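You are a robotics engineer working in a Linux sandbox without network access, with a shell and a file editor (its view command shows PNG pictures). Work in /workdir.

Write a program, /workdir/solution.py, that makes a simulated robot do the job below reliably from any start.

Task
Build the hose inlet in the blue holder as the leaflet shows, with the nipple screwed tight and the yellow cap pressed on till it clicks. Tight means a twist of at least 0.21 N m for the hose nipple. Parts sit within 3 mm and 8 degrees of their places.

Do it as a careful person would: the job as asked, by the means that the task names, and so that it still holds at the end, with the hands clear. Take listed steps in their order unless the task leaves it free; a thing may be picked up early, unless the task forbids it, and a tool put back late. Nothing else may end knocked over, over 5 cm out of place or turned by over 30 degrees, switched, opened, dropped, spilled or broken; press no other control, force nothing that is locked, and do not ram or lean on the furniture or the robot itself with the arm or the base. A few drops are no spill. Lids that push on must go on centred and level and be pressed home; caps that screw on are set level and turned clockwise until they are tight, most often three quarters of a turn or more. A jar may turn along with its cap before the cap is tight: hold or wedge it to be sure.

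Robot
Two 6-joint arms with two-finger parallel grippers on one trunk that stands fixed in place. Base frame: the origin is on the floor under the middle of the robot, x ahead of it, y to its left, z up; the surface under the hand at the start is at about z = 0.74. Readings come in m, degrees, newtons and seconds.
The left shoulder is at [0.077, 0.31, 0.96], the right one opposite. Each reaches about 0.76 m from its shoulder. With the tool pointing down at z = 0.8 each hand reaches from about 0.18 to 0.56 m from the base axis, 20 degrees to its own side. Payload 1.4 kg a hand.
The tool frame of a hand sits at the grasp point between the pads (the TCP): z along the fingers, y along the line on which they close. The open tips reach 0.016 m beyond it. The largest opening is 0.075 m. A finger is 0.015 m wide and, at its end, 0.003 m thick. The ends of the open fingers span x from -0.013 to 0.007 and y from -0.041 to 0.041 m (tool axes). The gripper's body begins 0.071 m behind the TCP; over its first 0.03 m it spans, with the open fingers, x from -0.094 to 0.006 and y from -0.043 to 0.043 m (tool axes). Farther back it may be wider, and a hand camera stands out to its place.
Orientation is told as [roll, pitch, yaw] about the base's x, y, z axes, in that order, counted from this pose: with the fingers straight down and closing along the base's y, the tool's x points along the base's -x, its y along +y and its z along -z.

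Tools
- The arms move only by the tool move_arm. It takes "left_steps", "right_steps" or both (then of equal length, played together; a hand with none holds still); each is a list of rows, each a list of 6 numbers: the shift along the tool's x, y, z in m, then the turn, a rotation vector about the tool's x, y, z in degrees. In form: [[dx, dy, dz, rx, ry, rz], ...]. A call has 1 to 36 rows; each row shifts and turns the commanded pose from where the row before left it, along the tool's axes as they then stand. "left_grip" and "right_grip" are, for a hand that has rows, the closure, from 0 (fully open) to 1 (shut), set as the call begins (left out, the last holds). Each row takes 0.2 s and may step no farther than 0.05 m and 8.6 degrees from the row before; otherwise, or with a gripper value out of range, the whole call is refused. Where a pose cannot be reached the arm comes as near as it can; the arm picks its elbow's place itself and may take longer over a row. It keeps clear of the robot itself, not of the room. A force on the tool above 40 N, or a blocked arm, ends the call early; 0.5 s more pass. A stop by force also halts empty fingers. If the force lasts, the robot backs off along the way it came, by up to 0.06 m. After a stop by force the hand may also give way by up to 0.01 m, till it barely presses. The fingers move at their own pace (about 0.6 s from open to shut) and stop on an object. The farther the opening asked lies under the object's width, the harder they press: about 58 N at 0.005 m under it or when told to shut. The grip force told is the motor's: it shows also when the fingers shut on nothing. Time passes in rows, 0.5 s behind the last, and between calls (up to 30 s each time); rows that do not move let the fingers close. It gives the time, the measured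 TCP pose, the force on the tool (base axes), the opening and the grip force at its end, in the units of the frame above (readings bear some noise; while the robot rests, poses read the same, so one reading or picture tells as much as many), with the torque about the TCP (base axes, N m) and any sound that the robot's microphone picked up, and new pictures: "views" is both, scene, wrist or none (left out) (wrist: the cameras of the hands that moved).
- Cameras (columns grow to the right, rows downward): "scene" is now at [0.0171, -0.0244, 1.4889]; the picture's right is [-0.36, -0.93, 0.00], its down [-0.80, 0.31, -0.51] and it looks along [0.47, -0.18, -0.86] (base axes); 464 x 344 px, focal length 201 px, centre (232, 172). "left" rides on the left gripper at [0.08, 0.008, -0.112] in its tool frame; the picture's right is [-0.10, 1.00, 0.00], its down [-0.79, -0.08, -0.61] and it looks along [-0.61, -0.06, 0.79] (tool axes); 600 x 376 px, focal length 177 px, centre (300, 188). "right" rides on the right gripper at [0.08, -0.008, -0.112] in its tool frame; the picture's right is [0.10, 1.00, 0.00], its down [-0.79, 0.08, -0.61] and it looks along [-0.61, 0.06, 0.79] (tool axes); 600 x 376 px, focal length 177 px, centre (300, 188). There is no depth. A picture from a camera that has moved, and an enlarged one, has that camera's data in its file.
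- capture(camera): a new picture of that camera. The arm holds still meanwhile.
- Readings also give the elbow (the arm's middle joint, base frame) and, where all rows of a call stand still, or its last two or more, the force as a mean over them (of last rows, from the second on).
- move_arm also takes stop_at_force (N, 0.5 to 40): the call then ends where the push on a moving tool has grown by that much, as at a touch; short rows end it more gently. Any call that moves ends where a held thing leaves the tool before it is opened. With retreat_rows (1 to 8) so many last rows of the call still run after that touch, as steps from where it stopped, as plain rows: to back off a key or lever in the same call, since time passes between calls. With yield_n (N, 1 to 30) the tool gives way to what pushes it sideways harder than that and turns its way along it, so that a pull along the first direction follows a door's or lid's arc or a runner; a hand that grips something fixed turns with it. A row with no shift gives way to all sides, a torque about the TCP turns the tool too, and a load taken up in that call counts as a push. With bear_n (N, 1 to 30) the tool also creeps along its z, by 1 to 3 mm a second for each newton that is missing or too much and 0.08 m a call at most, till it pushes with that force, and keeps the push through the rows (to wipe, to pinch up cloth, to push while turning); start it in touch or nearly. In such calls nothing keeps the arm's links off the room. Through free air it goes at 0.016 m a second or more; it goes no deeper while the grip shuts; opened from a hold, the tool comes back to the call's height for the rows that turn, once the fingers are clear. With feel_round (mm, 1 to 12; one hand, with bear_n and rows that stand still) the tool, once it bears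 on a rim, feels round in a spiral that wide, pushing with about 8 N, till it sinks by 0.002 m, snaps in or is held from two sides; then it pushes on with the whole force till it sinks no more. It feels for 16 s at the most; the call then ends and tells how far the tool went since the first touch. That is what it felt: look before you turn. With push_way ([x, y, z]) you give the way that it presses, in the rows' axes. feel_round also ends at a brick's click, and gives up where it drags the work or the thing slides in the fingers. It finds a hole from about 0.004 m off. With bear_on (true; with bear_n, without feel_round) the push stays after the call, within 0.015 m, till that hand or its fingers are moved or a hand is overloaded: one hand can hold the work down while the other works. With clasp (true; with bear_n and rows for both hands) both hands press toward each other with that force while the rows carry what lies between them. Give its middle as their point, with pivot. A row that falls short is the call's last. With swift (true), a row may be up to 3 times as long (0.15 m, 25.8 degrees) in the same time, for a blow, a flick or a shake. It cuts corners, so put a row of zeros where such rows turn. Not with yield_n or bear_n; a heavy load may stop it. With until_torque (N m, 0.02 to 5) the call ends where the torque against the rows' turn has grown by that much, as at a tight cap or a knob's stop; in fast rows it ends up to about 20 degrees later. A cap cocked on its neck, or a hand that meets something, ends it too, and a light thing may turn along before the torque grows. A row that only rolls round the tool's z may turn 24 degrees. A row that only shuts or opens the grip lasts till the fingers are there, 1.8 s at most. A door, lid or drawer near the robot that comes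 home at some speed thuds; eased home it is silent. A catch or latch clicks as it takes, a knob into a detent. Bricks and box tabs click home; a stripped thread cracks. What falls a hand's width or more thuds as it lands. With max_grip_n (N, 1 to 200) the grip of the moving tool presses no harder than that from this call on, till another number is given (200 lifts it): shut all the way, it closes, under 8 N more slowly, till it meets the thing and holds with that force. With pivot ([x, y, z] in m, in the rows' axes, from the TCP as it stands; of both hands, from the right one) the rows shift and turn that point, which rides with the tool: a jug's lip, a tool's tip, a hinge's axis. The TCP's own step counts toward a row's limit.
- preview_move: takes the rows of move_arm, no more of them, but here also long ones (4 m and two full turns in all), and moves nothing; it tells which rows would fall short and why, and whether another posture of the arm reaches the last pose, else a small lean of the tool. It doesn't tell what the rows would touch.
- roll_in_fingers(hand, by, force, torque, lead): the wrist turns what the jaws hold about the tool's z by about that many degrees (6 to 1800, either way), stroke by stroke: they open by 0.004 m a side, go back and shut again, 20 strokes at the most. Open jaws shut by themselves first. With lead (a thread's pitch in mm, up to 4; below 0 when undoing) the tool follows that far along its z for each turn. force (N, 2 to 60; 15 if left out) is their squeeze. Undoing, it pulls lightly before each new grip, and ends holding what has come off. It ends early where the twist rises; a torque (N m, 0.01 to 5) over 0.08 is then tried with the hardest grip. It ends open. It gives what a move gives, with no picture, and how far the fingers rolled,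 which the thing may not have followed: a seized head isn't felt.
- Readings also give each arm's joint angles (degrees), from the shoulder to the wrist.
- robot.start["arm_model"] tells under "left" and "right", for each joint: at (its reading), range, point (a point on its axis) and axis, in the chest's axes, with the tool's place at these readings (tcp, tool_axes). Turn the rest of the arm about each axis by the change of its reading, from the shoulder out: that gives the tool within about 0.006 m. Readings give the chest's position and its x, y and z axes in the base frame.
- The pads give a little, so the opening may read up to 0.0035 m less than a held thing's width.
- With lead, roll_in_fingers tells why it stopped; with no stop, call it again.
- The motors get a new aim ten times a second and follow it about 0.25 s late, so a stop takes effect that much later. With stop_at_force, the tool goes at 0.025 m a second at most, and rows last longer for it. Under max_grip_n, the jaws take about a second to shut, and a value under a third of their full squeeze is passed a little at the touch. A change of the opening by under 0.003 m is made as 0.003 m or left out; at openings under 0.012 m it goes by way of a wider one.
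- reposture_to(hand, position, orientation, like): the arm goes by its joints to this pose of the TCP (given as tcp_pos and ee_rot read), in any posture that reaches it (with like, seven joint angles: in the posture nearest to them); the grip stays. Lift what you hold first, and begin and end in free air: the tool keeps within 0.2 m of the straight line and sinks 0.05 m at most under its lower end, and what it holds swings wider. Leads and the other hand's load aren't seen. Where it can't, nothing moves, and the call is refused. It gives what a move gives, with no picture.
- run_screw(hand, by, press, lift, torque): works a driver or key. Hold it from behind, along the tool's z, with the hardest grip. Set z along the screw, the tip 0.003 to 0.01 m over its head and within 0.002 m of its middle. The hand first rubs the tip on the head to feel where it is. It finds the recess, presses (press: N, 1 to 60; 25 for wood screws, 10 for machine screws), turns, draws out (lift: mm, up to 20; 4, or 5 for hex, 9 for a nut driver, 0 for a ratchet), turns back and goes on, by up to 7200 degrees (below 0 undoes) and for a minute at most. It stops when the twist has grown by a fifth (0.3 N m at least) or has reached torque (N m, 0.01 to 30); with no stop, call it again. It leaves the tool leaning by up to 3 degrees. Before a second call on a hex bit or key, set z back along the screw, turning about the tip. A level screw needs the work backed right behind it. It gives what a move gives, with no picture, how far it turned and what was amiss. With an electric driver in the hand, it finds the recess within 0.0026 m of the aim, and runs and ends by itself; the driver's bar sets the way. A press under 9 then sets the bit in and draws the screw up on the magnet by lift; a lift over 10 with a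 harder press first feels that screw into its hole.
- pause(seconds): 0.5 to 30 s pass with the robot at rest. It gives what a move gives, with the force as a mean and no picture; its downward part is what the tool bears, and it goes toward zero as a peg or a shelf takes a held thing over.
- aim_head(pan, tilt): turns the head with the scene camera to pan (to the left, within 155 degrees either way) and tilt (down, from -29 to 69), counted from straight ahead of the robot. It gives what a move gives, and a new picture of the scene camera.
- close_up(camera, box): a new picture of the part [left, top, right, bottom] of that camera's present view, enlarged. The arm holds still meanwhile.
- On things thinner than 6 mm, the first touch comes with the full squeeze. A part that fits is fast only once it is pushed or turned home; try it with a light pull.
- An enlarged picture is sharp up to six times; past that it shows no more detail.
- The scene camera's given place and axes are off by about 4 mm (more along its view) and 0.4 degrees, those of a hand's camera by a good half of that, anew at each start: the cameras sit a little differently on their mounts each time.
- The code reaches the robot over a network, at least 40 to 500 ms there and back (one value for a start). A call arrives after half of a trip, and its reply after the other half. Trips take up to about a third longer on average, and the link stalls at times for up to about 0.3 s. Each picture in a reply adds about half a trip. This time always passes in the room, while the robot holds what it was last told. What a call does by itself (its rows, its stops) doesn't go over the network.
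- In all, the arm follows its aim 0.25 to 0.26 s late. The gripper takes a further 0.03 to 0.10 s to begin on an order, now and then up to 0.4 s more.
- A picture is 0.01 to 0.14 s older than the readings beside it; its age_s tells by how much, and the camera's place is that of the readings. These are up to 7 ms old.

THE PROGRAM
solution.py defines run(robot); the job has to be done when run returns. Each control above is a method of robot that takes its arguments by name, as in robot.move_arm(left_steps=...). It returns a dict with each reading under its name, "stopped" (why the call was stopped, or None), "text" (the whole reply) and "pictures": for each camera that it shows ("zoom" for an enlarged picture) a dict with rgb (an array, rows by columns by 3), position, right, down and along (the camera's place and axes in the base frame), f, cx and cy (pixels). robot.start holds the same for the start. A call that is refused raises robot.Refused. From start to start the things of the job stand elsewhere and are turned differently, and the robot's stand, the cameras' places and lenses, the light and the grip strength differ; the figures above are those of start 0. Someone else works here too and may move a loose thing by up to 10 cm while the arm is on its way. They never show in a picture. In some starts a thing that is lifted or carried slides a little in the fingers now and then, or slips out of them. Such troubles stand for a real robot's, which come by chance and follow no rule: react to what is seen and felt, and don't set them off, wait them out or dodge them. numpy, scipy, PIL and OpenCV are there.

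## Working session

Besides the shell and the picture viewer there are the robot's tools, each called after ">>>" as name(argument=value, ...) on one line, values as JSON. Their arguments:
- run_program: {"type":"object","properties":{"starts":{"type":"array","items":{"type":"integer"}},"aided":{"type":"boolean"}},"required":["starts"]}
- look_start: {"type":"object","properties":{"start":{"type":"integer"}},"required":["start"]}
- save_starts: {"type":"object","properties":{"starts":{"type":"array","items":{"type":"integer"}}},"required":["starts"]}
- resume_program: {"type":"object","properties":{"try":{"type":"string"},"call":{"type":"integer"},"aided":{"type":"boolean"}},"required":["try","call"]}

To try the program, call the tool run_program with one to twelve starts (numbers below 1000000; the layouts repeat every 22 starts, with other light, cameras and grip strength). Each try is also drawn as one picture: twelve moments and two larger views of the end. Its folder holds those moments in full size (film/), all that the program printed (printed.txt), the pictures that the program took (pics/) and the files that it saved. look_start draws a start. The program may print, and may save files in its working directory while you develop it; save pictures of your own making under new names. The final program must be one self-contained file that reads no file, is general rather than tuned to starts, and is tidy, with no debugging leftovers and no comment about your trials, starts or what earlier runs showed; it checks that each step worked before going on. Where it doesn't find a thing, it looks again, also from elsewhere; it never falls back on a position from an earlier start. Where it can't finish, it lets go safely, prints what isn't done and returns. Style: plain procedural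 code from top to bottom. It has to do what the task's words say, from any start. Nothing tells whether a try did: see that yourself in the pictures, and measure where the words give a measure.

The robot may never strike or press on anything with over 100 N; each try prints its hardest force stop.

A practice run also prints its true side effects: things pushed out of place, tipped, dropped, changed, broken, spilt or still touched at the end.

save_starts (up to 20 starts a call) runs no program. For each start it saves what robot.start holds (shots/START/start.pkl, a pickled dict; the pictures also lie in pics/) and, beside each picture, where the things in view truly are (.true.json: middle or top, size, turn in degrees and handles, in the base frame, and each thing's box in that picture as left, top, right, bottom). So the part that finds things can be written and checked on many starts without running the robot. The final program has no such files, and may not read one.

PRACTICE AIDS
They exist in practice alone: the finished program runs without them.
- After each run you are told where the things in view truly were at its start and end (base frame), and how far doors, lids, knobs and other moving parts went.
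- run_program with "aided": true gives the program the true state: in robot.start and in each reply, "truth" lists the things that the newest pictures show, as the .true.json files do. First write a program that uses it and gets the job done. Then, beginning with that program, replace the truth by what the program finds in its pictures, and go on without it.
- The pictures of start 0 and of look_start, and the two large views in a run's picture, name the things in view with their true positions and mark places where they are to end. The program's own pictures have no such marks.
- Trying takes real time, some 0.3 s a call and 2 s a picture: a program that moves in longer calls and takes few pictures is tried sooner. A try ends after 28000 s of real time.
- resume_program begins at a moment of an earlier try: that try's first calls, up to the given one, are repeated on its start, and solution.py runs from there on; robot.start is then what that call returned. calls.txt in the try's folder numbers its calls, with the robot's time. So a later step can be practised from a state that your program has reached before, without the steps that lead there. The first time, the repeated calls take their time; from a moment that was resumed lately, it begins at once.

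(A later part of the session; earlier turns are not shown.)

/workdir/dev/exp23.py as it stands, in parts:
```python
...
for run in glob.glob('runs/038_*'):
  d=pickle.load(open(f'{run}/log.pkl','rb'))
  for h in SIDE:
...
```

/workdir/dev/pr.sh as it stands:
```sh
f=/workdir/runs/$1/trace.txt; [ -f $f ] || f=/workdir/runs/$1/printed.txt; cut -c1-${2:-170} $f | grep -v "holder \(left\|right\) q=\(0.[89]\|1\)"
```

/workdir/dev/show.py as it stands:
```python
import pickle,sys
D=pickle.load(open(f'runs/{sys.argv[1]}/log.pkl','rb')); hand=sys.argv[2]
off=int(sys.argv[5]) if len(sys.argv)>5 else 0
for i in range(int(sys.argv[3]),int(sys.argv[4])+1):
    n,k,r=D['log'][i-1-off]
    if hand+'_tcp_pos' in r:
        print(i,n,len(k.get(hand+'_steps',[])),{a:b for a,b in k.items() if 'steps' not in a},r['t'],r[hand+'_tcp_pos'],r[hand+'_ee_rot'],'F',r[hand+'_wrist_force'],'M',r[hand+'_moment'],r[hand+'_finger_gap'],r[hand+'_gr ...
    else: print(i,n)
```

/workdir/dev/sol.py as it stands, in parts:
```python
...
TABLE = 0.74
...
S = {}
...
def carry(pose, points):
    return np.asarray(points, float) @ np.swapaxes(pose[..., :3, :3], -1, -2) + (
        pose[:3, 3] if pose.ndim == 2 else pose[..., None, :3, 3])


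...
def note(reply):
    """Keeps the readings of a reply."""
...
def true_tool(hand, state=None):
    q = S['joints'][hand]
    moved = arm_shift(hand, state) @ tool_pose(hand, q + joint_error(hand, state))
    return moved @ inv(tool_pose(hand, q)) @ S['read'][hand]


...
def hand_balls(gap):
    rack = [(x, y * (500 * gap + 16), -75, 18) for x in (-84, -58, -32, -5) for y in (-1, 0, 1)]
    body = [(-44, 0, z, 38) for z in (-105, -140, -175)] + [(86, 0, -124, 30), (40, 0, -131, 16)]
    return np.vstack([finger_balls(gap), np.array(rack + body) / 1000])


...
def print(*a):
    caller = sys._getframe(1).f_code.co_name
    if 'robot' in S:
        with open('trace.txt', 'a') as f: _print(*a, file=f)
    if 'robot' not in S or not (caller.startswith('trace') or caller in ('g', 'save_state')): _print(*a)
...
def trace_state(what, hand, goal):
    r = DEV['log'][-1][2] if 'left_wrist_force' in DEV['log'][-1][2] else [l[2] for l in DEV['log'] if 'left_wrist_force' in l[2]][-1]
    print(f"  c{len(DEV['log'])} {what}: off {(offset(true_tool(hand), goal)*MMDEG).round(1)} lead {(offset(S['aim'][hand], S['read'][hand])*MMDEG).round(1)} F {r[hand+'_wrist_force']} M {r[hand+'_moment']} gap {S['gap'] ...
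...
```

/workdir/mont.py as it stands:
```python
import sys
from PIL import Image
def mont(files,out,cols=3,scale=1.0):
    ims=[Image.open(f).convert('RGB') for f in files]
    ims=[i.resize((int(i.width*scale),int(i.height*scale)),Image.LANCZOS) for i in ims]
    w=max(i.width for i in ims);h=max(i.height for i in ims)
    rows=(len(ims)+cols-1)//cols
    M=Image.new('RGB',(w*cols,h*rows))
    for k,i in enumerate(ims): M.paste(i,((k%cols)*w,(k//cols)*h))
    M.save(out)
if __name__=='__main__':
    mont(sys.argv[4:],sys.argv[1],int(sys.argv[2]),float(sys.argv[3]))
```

```bash
cd /workdir && python dev/show.py 039_start29 left 188 214; python dev/show.py 039_start25 left 249 262; python dev/show.py 039_start23 right 236 250;  python dev/show.py 039_start17 right 444 458; cat src/58_clearance.py
```

```text
188 move_arm 1 {'left_grip': 0.6573333333333333, 'max_grip_n': 200} 304.2 [0.6022, 0.1539, 0.8119] [-17.8, 34.6, 84.9] F [-1.0, -0.5, 0.2] M [-0.03, 0.0, 0.02] 0.0257 0.1 
189 close_up
190 move_arm 7 {} 307.5 [0.6053, 0.1565, 0.779] [-18.7, 37.0, 83.9] F [-1.5, -0.5, 0.3] M [0.02, -0.01, 0.04] 0.0257 0.0 
191 close_up
192 move_arm 4 {} 309.9 [0.6121, 0.1579, 0.7676] [-18.7, 38.6, 83.5] F [-3.8, -0.8, 1.7] M [0.02, 0.01, 0.01] 0.0257 0.0 
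193 move_arm 1 {} 311.0 [0.6122, 0.1579, 0.7676] [-18.8, 38.6, 83.5] F [-2.3, -0.1, 3.1] M [0.29, 0.13, 0.16] 0.0257 1.0 
194 move_arm 1 {} 312.3 [0.612, 0.1574, 0.7674] [-18.8, 38.5, 83.5] F [-1.9, -0.6, 3.1] M [0.44, 0.19, 0.14] 0.0257 0.1 
195 move_arm 1 {} 313.4 [0.6121, 0.1577, 0.7673] [-18.8, 38.6, 83.5] F [-1.2, -0.3, 5.4] M [0.74, 0.21, 0.24] 0.0257 0.7 
196 move_arm 4 {} 315.1 [0.6123, 0.1579, 0.7687] [-18.8, 38.7, 83.4] F [2.8, 0.3, -0.6] M [-0.04, 0.03, 0.02] 0.0257 0.1 
197 move_arm 1 {'left_grip': 0.484, 'max_grip_n': 200} 316.4 [0.615, 0.158, 0.7708] [-19.8, 38.6, 82.7] F [1.3, 0.5, -0.1] M [-0.01, -0.04, -0.02] 0.0386 0.0 
198 move_arm 3 {} 317.9 [0.6082, 0.1569, 0.7757] [-18.6, 38.7, 83.4] F [1.1, 0.2, -1.0] M [0.0, 0.0, -0.02] 0.0386 0.1 
199 move_arm 2 {} 319.1 [0.6099, 0.1581, 0.7842] [-19.5, 38.7, 83.0] F [1.6, 0.1, -1.2] M [-0.01, 0.01, 0.0] 0.0386 0.1 
200 move_arm 2 {} 320.4 [0.61, 0.1578, 0.7921] [-19.9, 38.7, 82.7] F [1.7, 1.0, -0.2] M [0.03, -0.01, -0.03] 0.0386 0.2 
201 move_arm 6 {} 322.6 [0.6088, 0.1579, 0.8144] [-18.8, 38.7, 83.4] F [-0.8, -0.8, -0.5] M [0.01, -0.02, 0.01] 0.0386 0.0 
202 move_arm 30 {} 338.2 [0.5971, 0.167, 0.8016] [19.2, -42.8, -97.8] F [0.6, 0.6, -0.3] M [0.0, -0.01, 0.05] 0.0386 0.1 
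203 move_arm 1 {'left_grip': 0.6573333333333333, 'max_grip_n': 200} 339.5 [0.597, 0.167, 0.8017] [19.4, -42.7, -98.1] F [-0.5, 0.3, 0.0] M [-0.02, -0.02, -0.01] 0.0257 0.1 
204 close_up
205 move_arm 6 {} 342.5 [0.6063, 0.1632, 0.7828] [21.1, -43.8, -99.9] F [-1.8, -0.8, 1.3] M [0.01, -0.01, 0.01] 0.0257 0.1 
206 move_arm 1 {} 343.6 [0.605, 0.1631, 0.7778] [20.3, -44.1, -99.2] F [-2.4, 0.3, 0.8] M [0.0, 0.0, -0.02] 0.0257 0.1 
207 close_up
208 move_arm 4 {} 346.1 [0.608, 0.1629, 0.7606] [19.9, -44.1, -98.9] F [-1.6, 0.2, 1.1] M [0.0, 0.04, -0.01] 0.0257 0.2 
209 move_arm 1 {} 347.2 [0.6099, 0.1627, 0.7605] [20.2, -44.1, -99.1] F [-1.9, 0.1, -0.7] M [-0.03, -0.01, 0.05] 0.0257 0.0 
210 move_arm 1 {'left_grip': 1.0, 'max_grip_n': 40} 348.9 [0.6104, 0.1625, 0.7608] [20.4, -44.1, -99.2] F [-0.1, 0.5, -0.2] M [0.02, 0.0, -0.01] 0.0115 36.3 
211 move_arm 2 {} 350.2 [0.6099, 0.1627, 0.7613] [20.1, -44.1, -99.0] F [-0.2, -0.1, -1.7] M [-0.01, -0.05, 0.0] 0.0115 37.0 
212 move_arm 2 {} 351.5 [0.6069, 0.1632, 0.7628] [19.0, -44.1, -98.3] F [5.2, -0.2, -3.3] M [-0.02, -0.01, 0.01] 0.0115 36.4 
213 move_arm 9 {} 354.2 [0.6109, 0.1633, 0.8032] [19.9, -43.8, -98.8] F [-2.2, -0.1, -1.8] M [0.01, 0.02, -0.02] 0.0115 37.2 
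214 close_up
249 close_up
250 move_arm 4 {} 382.9 [0.3693, 0.1944, 0.7691] [2.6, 45.7, 92.8] F [-2.2, -0.5, 3.7] M [0.45, 0.08, 0.02] 0.0257 0.4 
251 move_arm 1 {} 383.9 [0.3697, 0.1943, 0.7691] [2.9, 45.7, 93.1] F [-1.2, 1.9, 6.1] M [0.72, 0.09, 0.02] 0.0257 0.6 
252 move_arm 1 {} 384.8 [0.37, 0.194, 0.7695] [3.3, 46.1, 93.3] F [-2.1, 1.1, 6.6] M [0.77, 0.15, 0.08] 0.0257 0.4 
253 move_arm 1 {} 385.9 [0.3702, 0.1937, 0.7697] [3.1, 46.2, 93.3] F [-1.1, 0.5, 11.0] M [1.21, 0.16, 0.07] 0.0257 0.8 
254 move_arm 1 {} 386.9 [0.3701, 0.1937, 0.7698] [3.1, 46.3, 93.3] F [-1.8, 1.0, 10.3] M [1.2, 0.22, 0.07] 0.0257 0.8 
255 move_arm 4 {} 388.5 [0.371, 0.1941, 0.7711] [3.4, 46.6, 93.7] F [-0.3, -0.5, 0.8] M [-0.03, 0.0, 0.02] 0.0255 0.0 
256 move_arm 1 {'left_grip': 0.4866666666666667, 'max_grip_n': 200} 389.7 [0.3722, 0.1941, 0.7707] [2.8, 46.5, 93.4] F [1.0, 0.7, 0.9] M [0.13, 0.06, -0.03] 0.0385 0.0 
257 move_arm 3 {} 391.2 [0.3699, 0.1933, 0.7842] [3.4, 46.5, 93.8] F [1.3, -0.3, -1.7] M [-0.03, -0.04, -0.01] 0.0385 0.1 
258 move_arm 2 {} 392.4 [0.3699, 0.1939, 0.7901] [3.3, 46.5, 93.7] F [0.6, -0.4, -0.7] M [-0.03, -0.02, -0.01] 0.0385 0.0 
259 move_arm 6 {} 394.4 [0.3709, 0.1929, 0.8162] [3.2, 46.4, 93.7] F [-0.5, 0.3, -0.9] M [-0.01, 0.0, 0.0] 0.0385 0.1 
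260 move_arm 33 {} 409.7 [0.367, 0.1978, 0.8034] [-2.9, -50.0, -87.1] F [-1.8, -0.6, 1.6] M [0.03, 0.04, 0.0] 0.0385 0.1 
261 move_arm 1 {'left_grip': 0.6573333333333333, 'max_grip_n': 200} 410.9 [0.3668, 0.1976, 0.8029] [-2.7, -50.3, -87.2] F [-0.4, -0.1, 0.1] M [0.03, 0.0, -0.01] 0.0255 0.1 
262 close_up
236 close_up
237 move_arm 4 {} 338.7 [0.3185, -0.0661, 0.7635] [3.8, 42.2, -85.0] F [-2.6, -1.8, 4.5] M [-0.51, -0.13, -0.26] 0.0253 0.1 
238 move_arm 1 {} 339.6 [0.3187, -0.0663, 0.7633] [4.1, 42.2, -84.8] F [-2.3, -2.4, 8.4] M [-1.0, 0.12, -0.1] 0.0257 1.4 
239 move_arm 1 {} 340.5 [0.3192, -0.0668, 0.7639] [4.0, 42.7, -84.8] F [-4.7, -3.0, 11.9] M [-1.33, -0.24, -0.53] 0.0253 0.0 
240 move_arm 1 {} 341.4 [0.3194, -0.0669, 0.7637] [3.9, 42.7, -85.0] F [-4.6, -0.6, 15.4] M [-1.57, -0.29, -0.68] 0.0251 0.1 
241 move_arm 1 {} 342.4 [0.3187, -0.0665, 0.7635] [3.8, 42.6, -84.6] F [-7.6, -4.1, 16.0] M [-1.76, -0.37, -0.76] 0.0251 0.0 
242 move_arm 4 {} 343.9 [0.3185, -0.0665, 0.7648] [3.6, 42.8, -84.9] F [-1.6, -0.5, 1.6] M [-0.19, -0.04, -0.07] 0.0255 0.0 
243 move_arm 1 {'right_grip': 0.4866666666666667, 'max_grip_n': 200} 345.1 [0.3177, -0.0664, 0.7652] [3.5, 42.9, -84.9] F [-0.8, -0.4, 2.2] M [-0.27, -0.03, -0.11] 0.0385 0.0 
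244 move_arm 3 {} 346.4 [0.3195, -0.0667, 0.7763] [3.9, 42.9, -84.8] F [-1.2, 1.3, -0.7] M [-0.01, 0.01, 0.01] 0.0385 0.1 
245 move_arm 1 {} 347.3 [0.3177, -0.0663, 0.7798] [3.8, 42.9, -84.8] F [0.1, 0.4, -0.9] M [0.06, 0.0, -0.01] 0.0385 0.0 
246 move_arm 2 {} 348.4 [0.318, -0.0658, 0.7859] [3.8, 42.9, -84.7] F [0.3, -0.8, -1.9] M [0.0, -0.07, 0.0] 0.0385 0.1 
247 move_arm 6 {} 350.3 [0.3167, -0.0661, 0.8129] [3.7, 42.9, -84.8] F [1.6, 0.7, -0.8] M [0.05, 0.03, 0.02] 0.0385 0.0 
248 move_arm 33 {} 368.2 [0.3244, -0.0692, 0.8076] [-4.6, -42.4, 95.2] F [0.6, 0.1, 2.2] M [-0.07, 0.03, 0.01] 0.0385 0.0 
249 move_arm 1 {'right_grip': 0.6573333333333333, 'max_grip_n': 200} 369.3 [0.3243, -0.0685, 0.8072] [-4.7, -42.5, 95.4] F [0.8, -0.2, 0.0] M [0.02, 0.04, 0.02] 0.0255 0.0 
250 close_up
444 close_up
445 move_arm 4 {} 549.8 [0.3618, -0.1921, 0.7636] [-2.5, 43.9, -90.4] F [-0.9, -0.1, 2.0] M [-0.17, 0.02, -0.03] 0.0259 0.2 
446 move_arm 1 {} 550.7 [0.3628, -0.1916, 0.7634] [-2.6, 43.8, -90.9] F [0.4, -0.1, 4.3] M [-0.54, 0.0, 0.01] 0.0259 0.2 
447 move_arm 1 {} 551.6 [0.3632, -0.1923, 0.763] [-2.6, 43.8, -91.0] F [-0.5, -0.7, 9.2] M [-0.96, 0.15, 0.0] 0.0259 0.0 
448 move_arm 1 {} 552.5 [0.3626, -0.1916, 0.763] [-2.6, 43.7, -90.8] F [-0.6, 0.0, 10.1] M [-1.15, 0.16, -0.01] 0.0259 0.2 
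449 move_arm 4 {} 554.0 [0.3628, -0.1916, 0.7642] [-3.0, 43.9, -91.2] F [-0.6, 0.7, 0.1] M [0.04, -0.03, -0.01] 0.0259 0.0 
450 move_arm 1 {'right_grip': 0.4813333333333334, 'max_grip_n': 200} 555.0 [0.3642, -0.1918, 0.7641] [-2.2, 44.0, -90.6] F [0.7, 0.2, 0.8] M [-0.21, 0.01, 0.0] 0.0388 0.1 
451 move_arm 3 {} 556.3 [0.3631, -0.1914, 0.7755] [-2.4, 44.0, -90.8] F [0.9, -0.3, -0.8] M [0.0, 0.0, 0.03] 0.0388 0.1 
452 move_arm 1 {} 557.2 [0.3632, -0.1916, 0.7773] [-2.5, 44.0, -90.9] F [0.2, -0.5, -0.9] M [0.01, -0.01, -0.01] 0.0388 0.0 
453 move_arm 2 {} 558.3 [0.3635, -0.1913, 0.7841] [-2.3, 44.0, -90.8] F [1.3, -0.3, -0.7] M [-0.02, -0.01, 0.04] 0.0388 0.1 
454 move_arm 6 {} 560.2 [0.3628, -0.1917, 0.8114] [-2.7, 44.0, -91.0] F [-0.5, -0.6, -0.9] M [0.01, -0.01, 0.04] 0.0388 0.1 
455 move_arm 33 {} 574.5 [0.3606, -0.1954, 0.8012] [2.4, -42.8, 89.5] F [0.1, -0.4, 0.4] M [0.0, -0.02, -0.03] 0.0388 0.1 
456 move_arm 1 {'right_grip': 0.6573333333333333, 'max_grip_n': 200} 575.6 [0.3604, -0.1954, 0.8004] [2.3, -42.8, 89.6] F [0.8, -0.1, -0.1] M [0.0, 0.01, 0.01] 0.0259 0.0 
457 close_up
458 move_arm 6 {} 578.0 [0.3618, -0.1934, 0.7725] [2.5, -44.9, 89.8] F [-0.1, 0.1, 0.3] M [-0.04, 0.04, -0.02] 0.0259 0.0 
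# ---------------------------------------------------------------- keeping clear

FACES = {name: [np.unique(ConvexHull(solid).equations.round(5), axis=0) for solid in solids]
         for name, solids in SOLIDS.items()}


def extent(name):
    return norm(np.vstack(SOLIDS[name]) - middle(name), axis=1).max()


def distance_to(name, pose, points, horizon=0.1):
    """About how far the points are from the thing; no more than the horizon is told."""
    local = carry(inv(pose), points)
    near = norm(local - middle(name), axis=-1) < extent(name) + horizon
    distance = np.full(near.shape, horizon)
    for faces in FACES[name]:
        distance[near] = np.minimum(distance[near], (local[near] @ faces[:, :3].T + faces[:, 3]).max(1))
    return distance


def finger_balls(gap):
    """Points on both fingers, each with a margin that grows toward the root: rows (x, y, z, radius)."""
    balls = []
    for z in (14.7, 10.7, 4, -4, -12, -23, -36, -51):
        back, front, inner, outer = (np.interp(-z, -FINGER[:, 0], column) for column in FINGER.T[1:])
        for x in np.linspace(back, front, int((front - back) / 11) + 2):
            thickness = np.interp(x, (back, front), (inner + 1.5, outer))
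            balls += [(x, side * (500 * gap + y), z, (14.7 - z) / 15) for side in (-1, 1) for y in (inner, thickness)]
    return np.array(balls) / 1000


def hand_balls(gap):
    rack = [(x, y * (500 * gap + 16), -75, 18) for x in (-84, -58, -32, -5) for y in (-1, 0, 1)]
    body = [(-44, 0, z, 38) for z in (-105, -140, -175)] + [(86, 0, -124, 30), (40, 0, -131, 16)]
    return np.vstack([finger_balls(gap), np.array(rack + body) / 1000])


def clearance(hand, poses, gap, skip=(), load=None):
    """For each tool pose: the room between hand or load and the things, and above the bench."""
    balls = hand_balls(gap)
    if load:
        balls = np.vstack([balls] + [np.r_[solid.mean(0), norm(solid - solid.mean(0), axis=1).max()]
                                     for solid in solids_at(*load)])
    roll = turn(Z, SIDE[hand] * joints_for(hand, poses)[:, 5])
    wrist = carry(poses @ shift(*-WRIST_TO_TCP) @ roll, [[-0.08, 0, 0], [0, 0, -WRIST]])
    points = np.concatenate([carry(poses, balls[:, :3]), wrist], 1)
    radii = np.r_[balls[:, 3], 0.048, 0.055]
    own_base = np.maximum(points[..., 0] - 0.25, points[..., 2] - TABLE - 0.06)
    mast = norm(points[..., :2], axis=-1) - 0.13
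    room = np.minimum((np.minimum(own_base, mast) - radii).min(1), 0.04)
    for name, pose in everything().items():
        if name not in skip:
            margin = 0.01 * (name == 'leaflet')
            room = np.minimum(room, (distance_to(name, pose, points) - radii - margin).min(1))
    return room, (points[..., 2] - radii).min(1) - TABLE
```

```bash
cd /workdir && cat > /tmp/t.py <<'E'
import sys,pickle,glob; sys.path.insert(0,'dev')
from sol import *
def rep(d,hand,call):
    L=pickle.load(open('runs/'+d+'/log.pkl','rb'))
    S.update(pickle.load(open('runs/'+d+'/state_2.pkl','rb')))
    r=L['log'][call-1][2]; note(r)
    T=true_tool(hand); b=hand_balls(S['gap'][hand]); p=carry(T,b[:,:3]); h=p[:,2]-b[:,3]-TABLE; i=h.argmin()
    F=np.array(r[hand+'_wrist_force']);M=np.array(r[hand+'_moment'])
    rr=np.array([-M[1]/F[2],M[0]/F[2],TABLE-T[2,3]])
    print(d,call,'tcp',T[:3,3],'up in tool',T[2,:3],'min h %.1f'%(h[i]*1000),b[i]*1000,'contact in tool',(T[:3,:3].T@rr*1000).round(0), 'corner h', (carry(T,np.array([[-.094,y,-.071] for y in(-.043,.043)]))[:,2]-TABLE)*1000)
rep('039_start29','left',195); rep('039_start25','left',253); rep('039_start23','right',240); rep('039_start17','right',448)
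for d in sorted(glob.glob('runs/03[89]_start*')):
    L=pickle.load(open(d+'/log.pkl','rb')); S.update(L['S']); best=(1,)
    for k,(n,a,r) in enumerate(L['log']):
        if n=='move_arm':
            note(r); hand='left' if 'left_steps' in a else 'right'
            T=true_tool(hand); b=hand_balls(S['gap'][hand])[-17:]; p=carry(T,b[:,:3]); h=p[:,2]-b[:,3]-TABLE
            best=min(best,(round(h.min(),4),k+1,hand,int(h.argmin()),r[hand+'_wrist_force'],r[hand+'_moment']))
    print(d,best)
E
python /tmp/t.py
```

```text
039_start29 195 tcp [0.612 0.159 0.763] up in tool [ 0.616 -0.26  -0.744] min h 1.8 [-84.    28.85 -75.    18.  ] contact in tool [-118.   32.  -77.] corner h [29.365  7.039]
039_start25 253 tcp [0.364 0.194 0.763] up in tool [ 0.69   0.009 -0.724] min h 0.8 [-84.   -28.85 -75.    18.  ] contact in tool [-96.  13. -59.] corner h [8.925 9.67 ]
039_start23 240 tcp [ 0.322 -0.074  0.765] up in tool [ 0.698 -0.003 -0.716] min h 1.9 [-84.    28.55 -75.    18.  ] contact in tool [-91.  18. -53.] corner h [10.326 10.045]
039_start17 448 tcp [ 0.361 -0.197  0.764] up in tool [ 0.692  0.    -0.722] min h 2.1 [-84.   -28.95 -75.    18.  ] contact in tool [-99. -15. -61.] corner h [10.252 10.265]
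runs/038_start10 (np.float64(0.0204), 215, 'right', 0, [-0.5, 0.8, -0.9], [0.0, 0.01, -0.03])
runs/038_start11 (np.float64(0.0074), 340, 'left', 0, [-1.4, -0.3, 1.0], [0.03, -0.04, -0.01])
runs/038_start12 (np.float64(0.0048), 203, 'right', 2, [0.1, 0.0, -0.2], [-0.05, 0.04, 0.01])
runs/038_start13 (np.float64(0.0102), 217, 'left', 15, [0.9, 0.7, 0.4], [-0.02, 0.02, 0.0])
runs/038_start14 (np.float64(0.0026), 442, 'left', 0, [-3.1, 0.7, 6.8], [0.7, 0.07, 0.15])
runs/038_start15 (np.float64(0.0015), 218, 'right', 0, [-2.7, -0.6, 1.4], [0.01, 0.0, -0.01])
runs/038_start3 (np.float64(-0.0028), 315, 'left', 15, [-0.2, -0.2, 0.0], [0.01, 0.0, 0.02])
runs/038_start5 (np.float64(0.0119), 202, 'right', 15, [1.2, -0.6, 0.3], [-0.03, 0.02, 0.0])
runs/038_start6 (np.float64(0.0125), 388, 'right', 15, [0.1, 0.8, 0.5], [-0.02, 0.04, -0.02])
runs/038_start7 (np.float64(0.0025), 256, 'left', 2, [-1.9, 0.1, 2.7], [0.33, 0.13, 0.14])
runs/038_start8 (np.float64(0.0767), 49, 'right', 15, [-3.9, -1.9, 0.7], [-0.01, -0.03, 0.0])
runs/038_start9 (np.float64(-0.0022), 267, 'left', 15, [1.1, 0.6, -0.1], [-0.02, -0.01, 0.01])
runs/039_start16 (np.float64(0.0306), 95, 'left', 15, [0.4, 0.8, 1.0], [-0.01, 0.01, -0.01])
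runs/039_start17 (np.float64(0.0018), 447, 'right', 0, [-0.5, -0.7, 9.2], [-0.96, 0.15, 0.0])
runs/039_start18 (np.float64(-0.0009), 319, 'right', 15, [-1.9, -0.3, 1.3], [0.04, 0.08, 0.01])
runs/039_start19 (np.float64(0.007), 261, 'left', 0, [-1.2, 1.2, 1.3], [0.01, -0.04, 0.0])
runs/039_start2 (np.float64(0.0061), 236, 'right', 2, [1.6, 0.1, -2.3], [0.05, 0.01, -0.01])
runs/039_start22 (np.float64(0.007), 201, 'right', 0, [-2.7, -3.4, 1.9], [0.0, -0.07, -0.29])
runs/039_start23 (np.float64(0.0014), 240, 'right', 2, [-4.6, -0.6, 15.4], [-1.57, -0.29, -0.68])
runs/039_start25 (np.float64(-0.0017), 269, 'left', 15, [1.1, 0.4, 1.0], [0.05, 0.0, 0.0])
runs/039_start28 (np.float64(0.0129), 285, 'right', 15, [-2.0, -1.9, 1.4], [-0.02, -0.02, -0.03])
runs/039_start29 (np.float64(0.0023), 195, 'left', 2, [-1.2, -0.3, 5.4], [0.74, 0.21, 0.24])
runs/039_start36 (np.float64(0.0081), 236, 'left', 0, [-0.8, -0.1, 0.6], [0.01, 0.01, -0.04])
runs/039_start8 (np.float64(0.0119), 182, 'left', 15, [-3.0, 1.8, 0.9], [0.04, -0.03, 0.02])
```

```bash
cd /workdir && for s in 28 17; do echo == $s; sh dev/pr.sh 039_start$s 170 | grep -B9 -A5 "cannot be seen\|not where it was"; done; echo; grep -B3 "cannot be seen" runs/039_start28/trace.txt runs/039_start17/trace.txt | cut -c1-150
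```

```text
== 28
  c102 gripped: off [-1.1 -0.5 -1.3 -0.1  0.4  0.1] lead [-0.5 -0.6 -1.2 -0.1  0.1  0.1] F [-0.1, -0.3, 1.2] M [0.02, -0.03, 0.0] gap 0.0174 grip 10.6
  [41] c106 held strainer right q=0.91 [-1.   3.1  0.3 -0.2 -1.3  1.1]
  [42] c108 held strainer right q=0.94 [ 1.6 -0.1  0.1  0.2  1.  -0.6]
  [44] c110 held strainer right q=0.94 [-0.5  0.  -0.2  0.  -0.  -0.6]
  [45] c111 inlet right q=0.79 [-0.6 -0.3 -0.   0.  -0.   0. ]
  [47] c114 held strainer right q=0.95 [ 0.1  0.  -0.1 -0.   0.5 -0.1]
  [48] c115 inlet right q=0.83 [-0.7 -0.4 -0.   0.  -0.   0.2]
  c115 line_up 0.0090: off [-0.4 -0.7  0.4  0.5  0.4 -0.2] lead [ 0.2  0.1 -2.5 -0.2  0.3  0.1] F [-1.1, -0.4, -0.2] M [0.0, 0.04, 0.01] gap 0.0174 grip 11.0
  [50] c132 held strainer right q=0.00 [0. 0. 0. 0. 0. 0.]
Trying again: the strainer cannot be seen against the holder
  plan strainer cost 0.0 st 1/4 rank 0 slant 5 from [ 0.504 -0.162  0.765] tilt 5 to [ 0.381 -0.22   0.765] tilt 5
  [51] c137 held strainer right q=0.93 [-0.1 -0.   0.2 -0.5 -1.2 -1.1]
  c142 down: off [ 0.6  0.6 -0.7 -0.1 -0.2  0.1] lead [-0.1 -1.5 -1.7 -0.3  0.3  0. ] F [0.1, 0.5, 0.6] M [0.01, -0.01, -0.02] gap 0.0174 grip 10.9
  [52] c148 strainer right q=0.95 [ 0.4 -0.   0.2  0.  -0.3  0.3]
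  plan strainer cost 0.2 st 1/2 rank 0 slant 5 from [ 0.381 -0.22   0.767] tilt 5 to [ 0.449 -0.05   0.821] tilt 5
== 17
  [31] c111 elbow right q=0.98 [-0.6  0.1  0.1  0.1 -0.  -0.3]
  c121 at grip: off [-0.1  0.3 -0.6  0.1  0.1  0.1] lead [-0.2 -0.   1.2  0.1 -0.1 -0. ] F [1.7, 0.1, -1.1] M [-0.02, 0.03, 0.03] gap 0.0378 grip 0.1
  c122 gripped: off [-1.3  0.4 -0.8  0.2  0.4  0.1] lead [ 1.  -0.1  1.3  0.1 -0.3 -0. ] F [-0.5, -0.9, -0.9] M [0.01, 0.0, -0.02] gap 0.0245 grip 30.4
  [32] c126 held elbow right q=0.92 [ 0.8 -0.   0.1 -0.1  0.3 -0.2]
  [33] c128 held elbow right q=0.80 [-0.3  0.  -0.1  0.   0.4 -0.2]
  [35] c130 held elbow right q=0.80 [ 0.3  0.  -0.  -0.   0.2 -0.1]
  [37] c133 held elbow right q=0.67 [ 0.1  0.  -0.  -0.   0.  -0. ]
  c133 line_up 0.0090: off [-0.6  0.4  2.1  0.2  0.2 -0. ] lead [ 0.9 -0.4  2.4  0.2 -0.4 -0. ] F [-0.8, -0.9, -1.8] M [0.07, 0.0, -0.01] gap 0.0245 grip 30.6
  [39] c139 held elbow right q=0.47 [-0.1  0.  -0.  -0.  -0.1  0.2]
Trying again: the elbow cannot be seen against the holder
  plan elbow cost 0.0 st 12/37 rank 0 slant 6 from [ 0.355 -0.223  0.784] tilt 6 to [ 0.347 -0.233  0.785] tilt 6
  [40] c145 held elbow right q=0.99 [ 0.1  0.2  0.1 -0.2 -0.4  0.2]
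  c149 down: off [ 1.2 -0.5 -0.8  0.   0.1  0.1] lead [-1.7  1.6 -1.   0.7  0.2  0.1] F [0.2, -0.2, 1.2] M [-0.06, 0.02, 0.01] gap 0.0245 grip 30.5
  [41] c155 elbow right q=0.95 [ 1.9 -1.5 -0.8 -0.  -0.4  0.3]
  plan elbow cost 0.4 st 1/2 rank 0 slant 10 from [ 0.35  -0.238  0.785] tilt 10 to [ 0.499 -0.152  0.806] tilt 10
--
  [73] c251 sought strainer right q=0.57 
  [74] c253 sought strainer right q=0.53 
  [75] c254 sought strainer right q=0.39 
  [76] c256 sought strainer right q=0.49 
  [77] c258 sought strainer right q=0.63 
  [78] c259 sought strainer right q=0.80 
  plan strainer cost 2.2 st 1/2 rank 0 slant 15 from [ 0.536 -0.14   0.772] tilt 15 to [ 0.502 -0.151  0.821] tilt 15
  [79] c262 strainer right q=0.93 [ 3.8 -7.2 -0.  -0.   0.  -0.3]
  [80] c265 strainer right q=0.00 [0. 0. 0. 0. 0. 0.]
Trying again: the strainer is not where it was
  [82] c269 inlet right q=0.73 [-0.5 -0.8 -0.   0.  -0.  -0.6]
  [83] c270 socket strainer ring 0.00 outside 0.000
c270 NOTE strainer absent leans False
  [85] c273 inlet right q=0.74 [0.3 0.6 1.  2.1 0.3 0.6]
  [86] c274 socket strainer ring 0.00 outside 0.000

runs/039_start28/trace.txt-  c115 line_up 0.0090: off [-0.4 -0.7  0.4  0.5  0.4 -0.2] lead [ 0.2  0.1 -2.5 -0.2  0.3  0.1] F [-1.1, -0.4, -0.2] M [0.0
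runs/039_start28/trace.txt-  [49] c131 holder right q=0.97 [ 0.3 -0.4  0.5  0.2  0.1 -0. ]
runs/039_start28/trace.txt-  [50] c132 held strainer right q=0.00 [0. 0. 0. 0. 0. 0.]
runs/039_start28/trace.txt:Trying again: the strainer cannot be seen against the holder
--
runs/039_start17/trace.txt-  c133 line_up 0.0090: off [-0.6  0.4  2.1  0.2  0.2 -0. ] lead [ 0.9 -0.4  2.4  0.2 -0.4 -0. ] F [-0.8, -0.9, -1.8] M [0.0
runs/039_start17/trace.txt-  [38] c138 holder right q=0.95 [-0.1 -0.5 -0.2  0.1  0.1 -0. ]
runs/039_start17/trace.txt-  [39] c139 held elbow right q=0.47 [-0.1  0.  -0.  -0.  -0.1  0.2]
runs/039_start17/trace.txt:Trying again: the elbow cannot be seen against the holder
```

```bash
cd /workdir && python mont.py /tmp/m.png 3 0.8 runs/039_start28/fit_047.jpg runs/039_start28/fit_050.jpg runs/039_start17/fit_035.jpg runs/039_start17/fit_039.jpg runs/039_start17/fit_079.jpg runs/039_start17/fit_080.jpg; sh dev/pr.sh 039_start17 170 | sed -n '55,150p'
```

```text
  c189 depth 0.006: off [-0.1 -0.4 -4.5  0.   0.   0. ] lead [ 1.9  1.1 -0.2  0.4 -0.6 -0.1] F [0.6, -1.3, -0.4] M [-0.02, 0.05, 0.01] gap 0.0245 grip 29.8
  c190 depth 0.010: off [-0.1 -0.6 -9.6 -0.1  0.1  0. ] lead [ 1.9  1.7  0.9  0.5 -0.7 -0.1] F [3.5, 0.8, -0.1] M [-0.02, 0.03, -0.01] gap 0.0245 grip 30.2
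  c193 depth 0.014: off [ -0.2  -0.4 -11.6  -0.1  -0.    0. ] lead [ 2.7  2.2 -2.9  0.6 -0.6 -0.2] F [-1.6, -0.6, 0.8] M [-0.04, 0.05, 0.0] gap 0.0245 grip 30.6
  [53] c201 inlet right q=0.70 [ 0.  -0.2  0.   0.  -0.1 -1.4]
c201 NOTE elbow seated leans False
Done: elbow into the holder
STATE 4 call 201
  plan strainer cost 25.3 st 12/41 rank 2 slant -50 from [ 0.546 -0.142  0.758] tilt 25 to [ 0.36  -0.245  0.758] tilt 27
  [54] c204 strainer right q=0.60 [ 3.6  6.1  1.5 -0.4 -8.2 10.4]
  [55] c206 board scene q=0.87 
  [56] c207 gasket scene q=0.85 
  [57] c208 nipple scene q=0.79 
  [58] c209 cap scene q=0.99 
  [59] c230 sought strainer right q=0.54 
  [60] c231 sought strainer right q=0.48 
  [61] c233 sought strainer right q=0.53 
  [62] c234 sought strainer right q=0.45 
  [63] c236 sought strainer right q=0.00 
  [64] c238 sought strainer right q=0.55 
  [65] c239 sought strainer right q=0.00 
  [66] c241 sought strainer right q=0.75 
  [67] c242 sought strainer right q=0.45 
  [68] c244 sought strainer right q=0.68 
  [69] c245 sought strainer right q=0.48 
  [70] c247 sought strainer right q=0.50 
  [71] c248 sought strainer right q=0.49 
  [72] c250 sought strainer right q=0.71 
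  [73] c251 sought strainer right q=0.57 
  [74] c253 sought strainer right q=0.53 
  [75] c254 sought strainer right q=0.39 
  [76] c256 sought strainer right q=0.49 
  [77] c258 sought strainer right q=0.63 
  [78] c259 sought strainer right q=0.80 
  plan strainer cost 2.2 st 1/2 rank 0 slant 15 from [ 0.536 -0.14   0.772] tilt 15 to [ 0.502 -0.151  0.821] tilt 15
  [79] c262 strainer right q=0.93 [ 3.8 -7.2 -0.  -0.   0.  -0.3]
  [80] c265 strainer right q=0.00 [0. 0. 0. 0. 0. 0.]
Trying again: the strainer is not where it was
  [82] c269 inlet right q=0.73 [-0.5 -0.8 -0.   0.  -0.  -0.6]
  [83] c270 socket strainer ring 0.00 outside 0.000
c270 NOTE strainer absent leans False
  [85] c273 inlet right q=0.74 [0.3 0.6 1.  2.1 0.3 0.6]
  [86] c274 socket strainer ring 0.00 outside 0.000
c274 NOTE strainer absent leans True
  [87] c276 board scene q=0.87 
  [88] c277 gasket scene q=0.85 
  [89] c278 nipple scene q=0.80 
  [90] c279 cap scene q=0.99 
  [91] c300 sought strainer right q=0.55 
  [92] c301 sought strainer right q=0.52 
  [93] c303 sought strainer right q=0.70 
  [94] c304 sought strainer right q=0.81 
  plan strainer cost 2.3 st 1/2 rank 0 slant 15 from [ 0.535 -0.137  0.775] tilt 15 to [ 0.501 -0.152  0.822] tilt 15
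  [95] c307 strainer right q=1.00 [-0.5 -1.5  0.4  0.2 -0.1  1.1]
  [96] c310 strainer right q=0.89 [ 0.1 -0.7  0.   0.1 -0.   1.4]
  c315 at grip: off [ 0.6  0.1 -0.2 -0.2  0.2  0.2] lead [-1.5 -0.1 -1.7  0.3  0.1  0. ] F [-1.2, -0.4, -0.5] M [-0.01, 0.0, 0.01] gap 0.0304 grip 0.2
  c316 gripped: off [ 0.2  3.  -1.6  0.7  0.1  0.5] lead [-1.1 -3.  -0.2 -0.6  0.1 -0.2] F [1.9, 1.5, 0.9] M [0.04, 0.01, 0.0] gap 0.0168 grip 13.3
  [97] c320 held strainer right q=0.86 [-2.3 -1.8  0.2  1.6 -1.5  2.7]
  [98] c322 held strainer right q=0.88 [-0.2 -0.5 -0.   0.3 -0.3 -0.1]
  [100] c324 held strainer right q=0.88 [-0.   0.4 -0.1  0.1  0.1  0.2]
  [101] c325 inlet right q=0.71 [-0.2 -0.3  0.   0.  -0.  -0.9]
  [103] c328 held strainer right q=0.82 [ 0.1  0.  -0.1 -0.   0.1 -0. ]
  [104] c329 inlet right q=0.78 [ 0.3 -0.5  0.   0.  -1.1 -1.3]
  c329 line_up 0.0090: off [-0.5 -1.4  1.7 -0.1  0.1 -0.1] lead [-0.3 -0.8 -2.7 -0.1  0.4 -0.1] F [0.1, 0.9, 0.4] M [-0.01, 0.0, -0.02] gap 0.0168 grip 13.4
  [106] c334 held strainer right q=0.89 [ 0.  -0.  -0.1  0.1  0.   0. ]
  [107] c335 inlet right q=0.63 [-0.2 -0.6  0.   0.  -0.1 -0.7]
  c335 line_up -0.0042: off [-0.  -0.7 -0.  -0.2  0.3 -0.2] lead [-0.7  0.  -2.4  0.3  0.3  0. ] F [-2.5, -0.3, 0.2] M [-0.03, -0.03, -0.01] gap 0.0168 grip 13.1
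  [109] c339 held strainer right q=0.89 [ 0.  -0.  -0.1  0.1  0.   0.1]
  [110] c340 inlet right q=0.61 [ 0.  -0.4  0.  -0.  -0.  -0.4]
  c340 line_up -0.0042: off [-0.6  0.4  0.2  0.2  0.5 -0.1] lead [-0.6 -0.1 -2.6  0.   0.2 -0. ] F [-0.2, -0.1, -0.2] M [0.01, 0.01, 0.0] gap 0.0168 grip 13.4
  [112] c344 held strainer right q=0.90 [ 0.  -0.1 -0.  -0.   0.  -0.2]
  [113] c345 inlet right q=0.62 [ 0.2 -0.3  0.   0.  -0.  -0.6]
  c345 line_up -0.0042: off [-0.5  0.4 -0.9  0.2  0.3 -0.1] lead [-0.9 -0.5 -1.5 -0.2  0.3  0. ] F [-0.1, 0.3, 0.7] M [-0.02, 0.02, -0.02] gap 0.0168 grip 13.6
  [115] c353 inlet right q=0.71 [-0.3 -0.5 -0.  -0.   0.  -0.9]
  [116] c354 socket strainer ring 1.00 outside 0.000
c354 NOTE strainer seated leans False
Done: strainer into the elbow
STATE 3 call 354
  plan gasket cost 3.8 st 1/5 rank 0 slant 35 from [0.551 0.019 0.774] tilt 35 to [ 0.497 -0.151  0.82 ] tilt 35
  [117] c357 gasket right q=1.00 [ 1.   4.4  1.5  0.4 -0.5  1.7]
  [118] c359 gasket right q=1.00 [-2.2 -0.7  1.7  0.7 -0.8 -0.9]
  c362 at grip: off [-0.4 -0.4  0.3  0.   0.1  0.1] lead [-0.7  1.2 -3.4  0.2  0.2 -0. ] F [-0.2, -0.8, 0.5] M [-0.02, -0.02, 0.03] gap 0.0308 grip 0.0
  c363 gripped: off [ 0.5  0.3  0.5  0.4 -0.2 -0. ] lead [-1.6  0.5 -3.5 -0.2  0.5  0. ] F [-0.4, 0.1, -0.5] M [0.0, -0.01, 0.02] gap 0.0168 grip 11.5
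  [119] c367 held gasket right q=1.00 [-0.9 -0.8  0.8 -1.9 -2.  -2. ]
  [120] c369 held gasket right q=0.97 [ 0.9  0.1  0.1 -0.   0.1  0.3]
  [122] c371 held gasket right q=0.98 [-0.5 -0.1 -0.1  0.2 -0.1  0.6]
  [123] c372 inlet right q=0.75 [-0.2 -0.1  0.  -0.  -0.   0.1]
  [125] c376 held gasket right q=1.00 [ 0.  -0.  -0.  -0.1  0.1 -0.2]
  [126] c377 inlet right q=0.72 [-0.4  0.2  0.  -0.  -0.  -0.4]
  c377 line_up 0.0106: off [ 0.3 -0.1  1.6  0.  -0.1 -0.1] lead [-1.  -2.  -2.6 -0.3  0.2 -0.1] F [-0.3, 0.4, 1.9] M [0.0, 0.01, 0.03] gap 0.0168 grip 11.4
  [128] c389 held gasket right q=1.00 [-0.1  0.  -0.1  0.2  0.4  0.2]
  [129] c390 inlet right q=0.79 [-0.4 -0.2  0.  -0.  -0.  -0.1]
  c390 line_up 0.0046: off [ 0.6 -0.5 -0.  -0.1  0.2 -0.1] lead [ 0.4 -1.1 -0.9 -0.1 -0.   0. ] F [-1.4, -0.7, 0.4] M [-0.02, 0.0, 0.01] gap 0.0168 grip 11.6
  [131] c397 held gasket right q=1.00 [ 0.1 -0.  -0.   0.   0.1  0.1]
  [132] c398 inlet right q=0.80 [-0.5 -0.3  0.  -0.  -0.  -0.1]
  c398 line_up 0.0046: off [ 0.  -0.4  0.4 -0.1  0.7 -0. ] lead [-0.1 -0.2 -1.3  0.2 -0.  -0.1] F [-1.1, -0.4, -0.5] M [0.01, 0.03, 0.02] gap 0.0168 grip 12.0
  [134] c406 inlet right q=0.71 [-0.4 -0.5 -0.   0.   0.  -0.5]
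```

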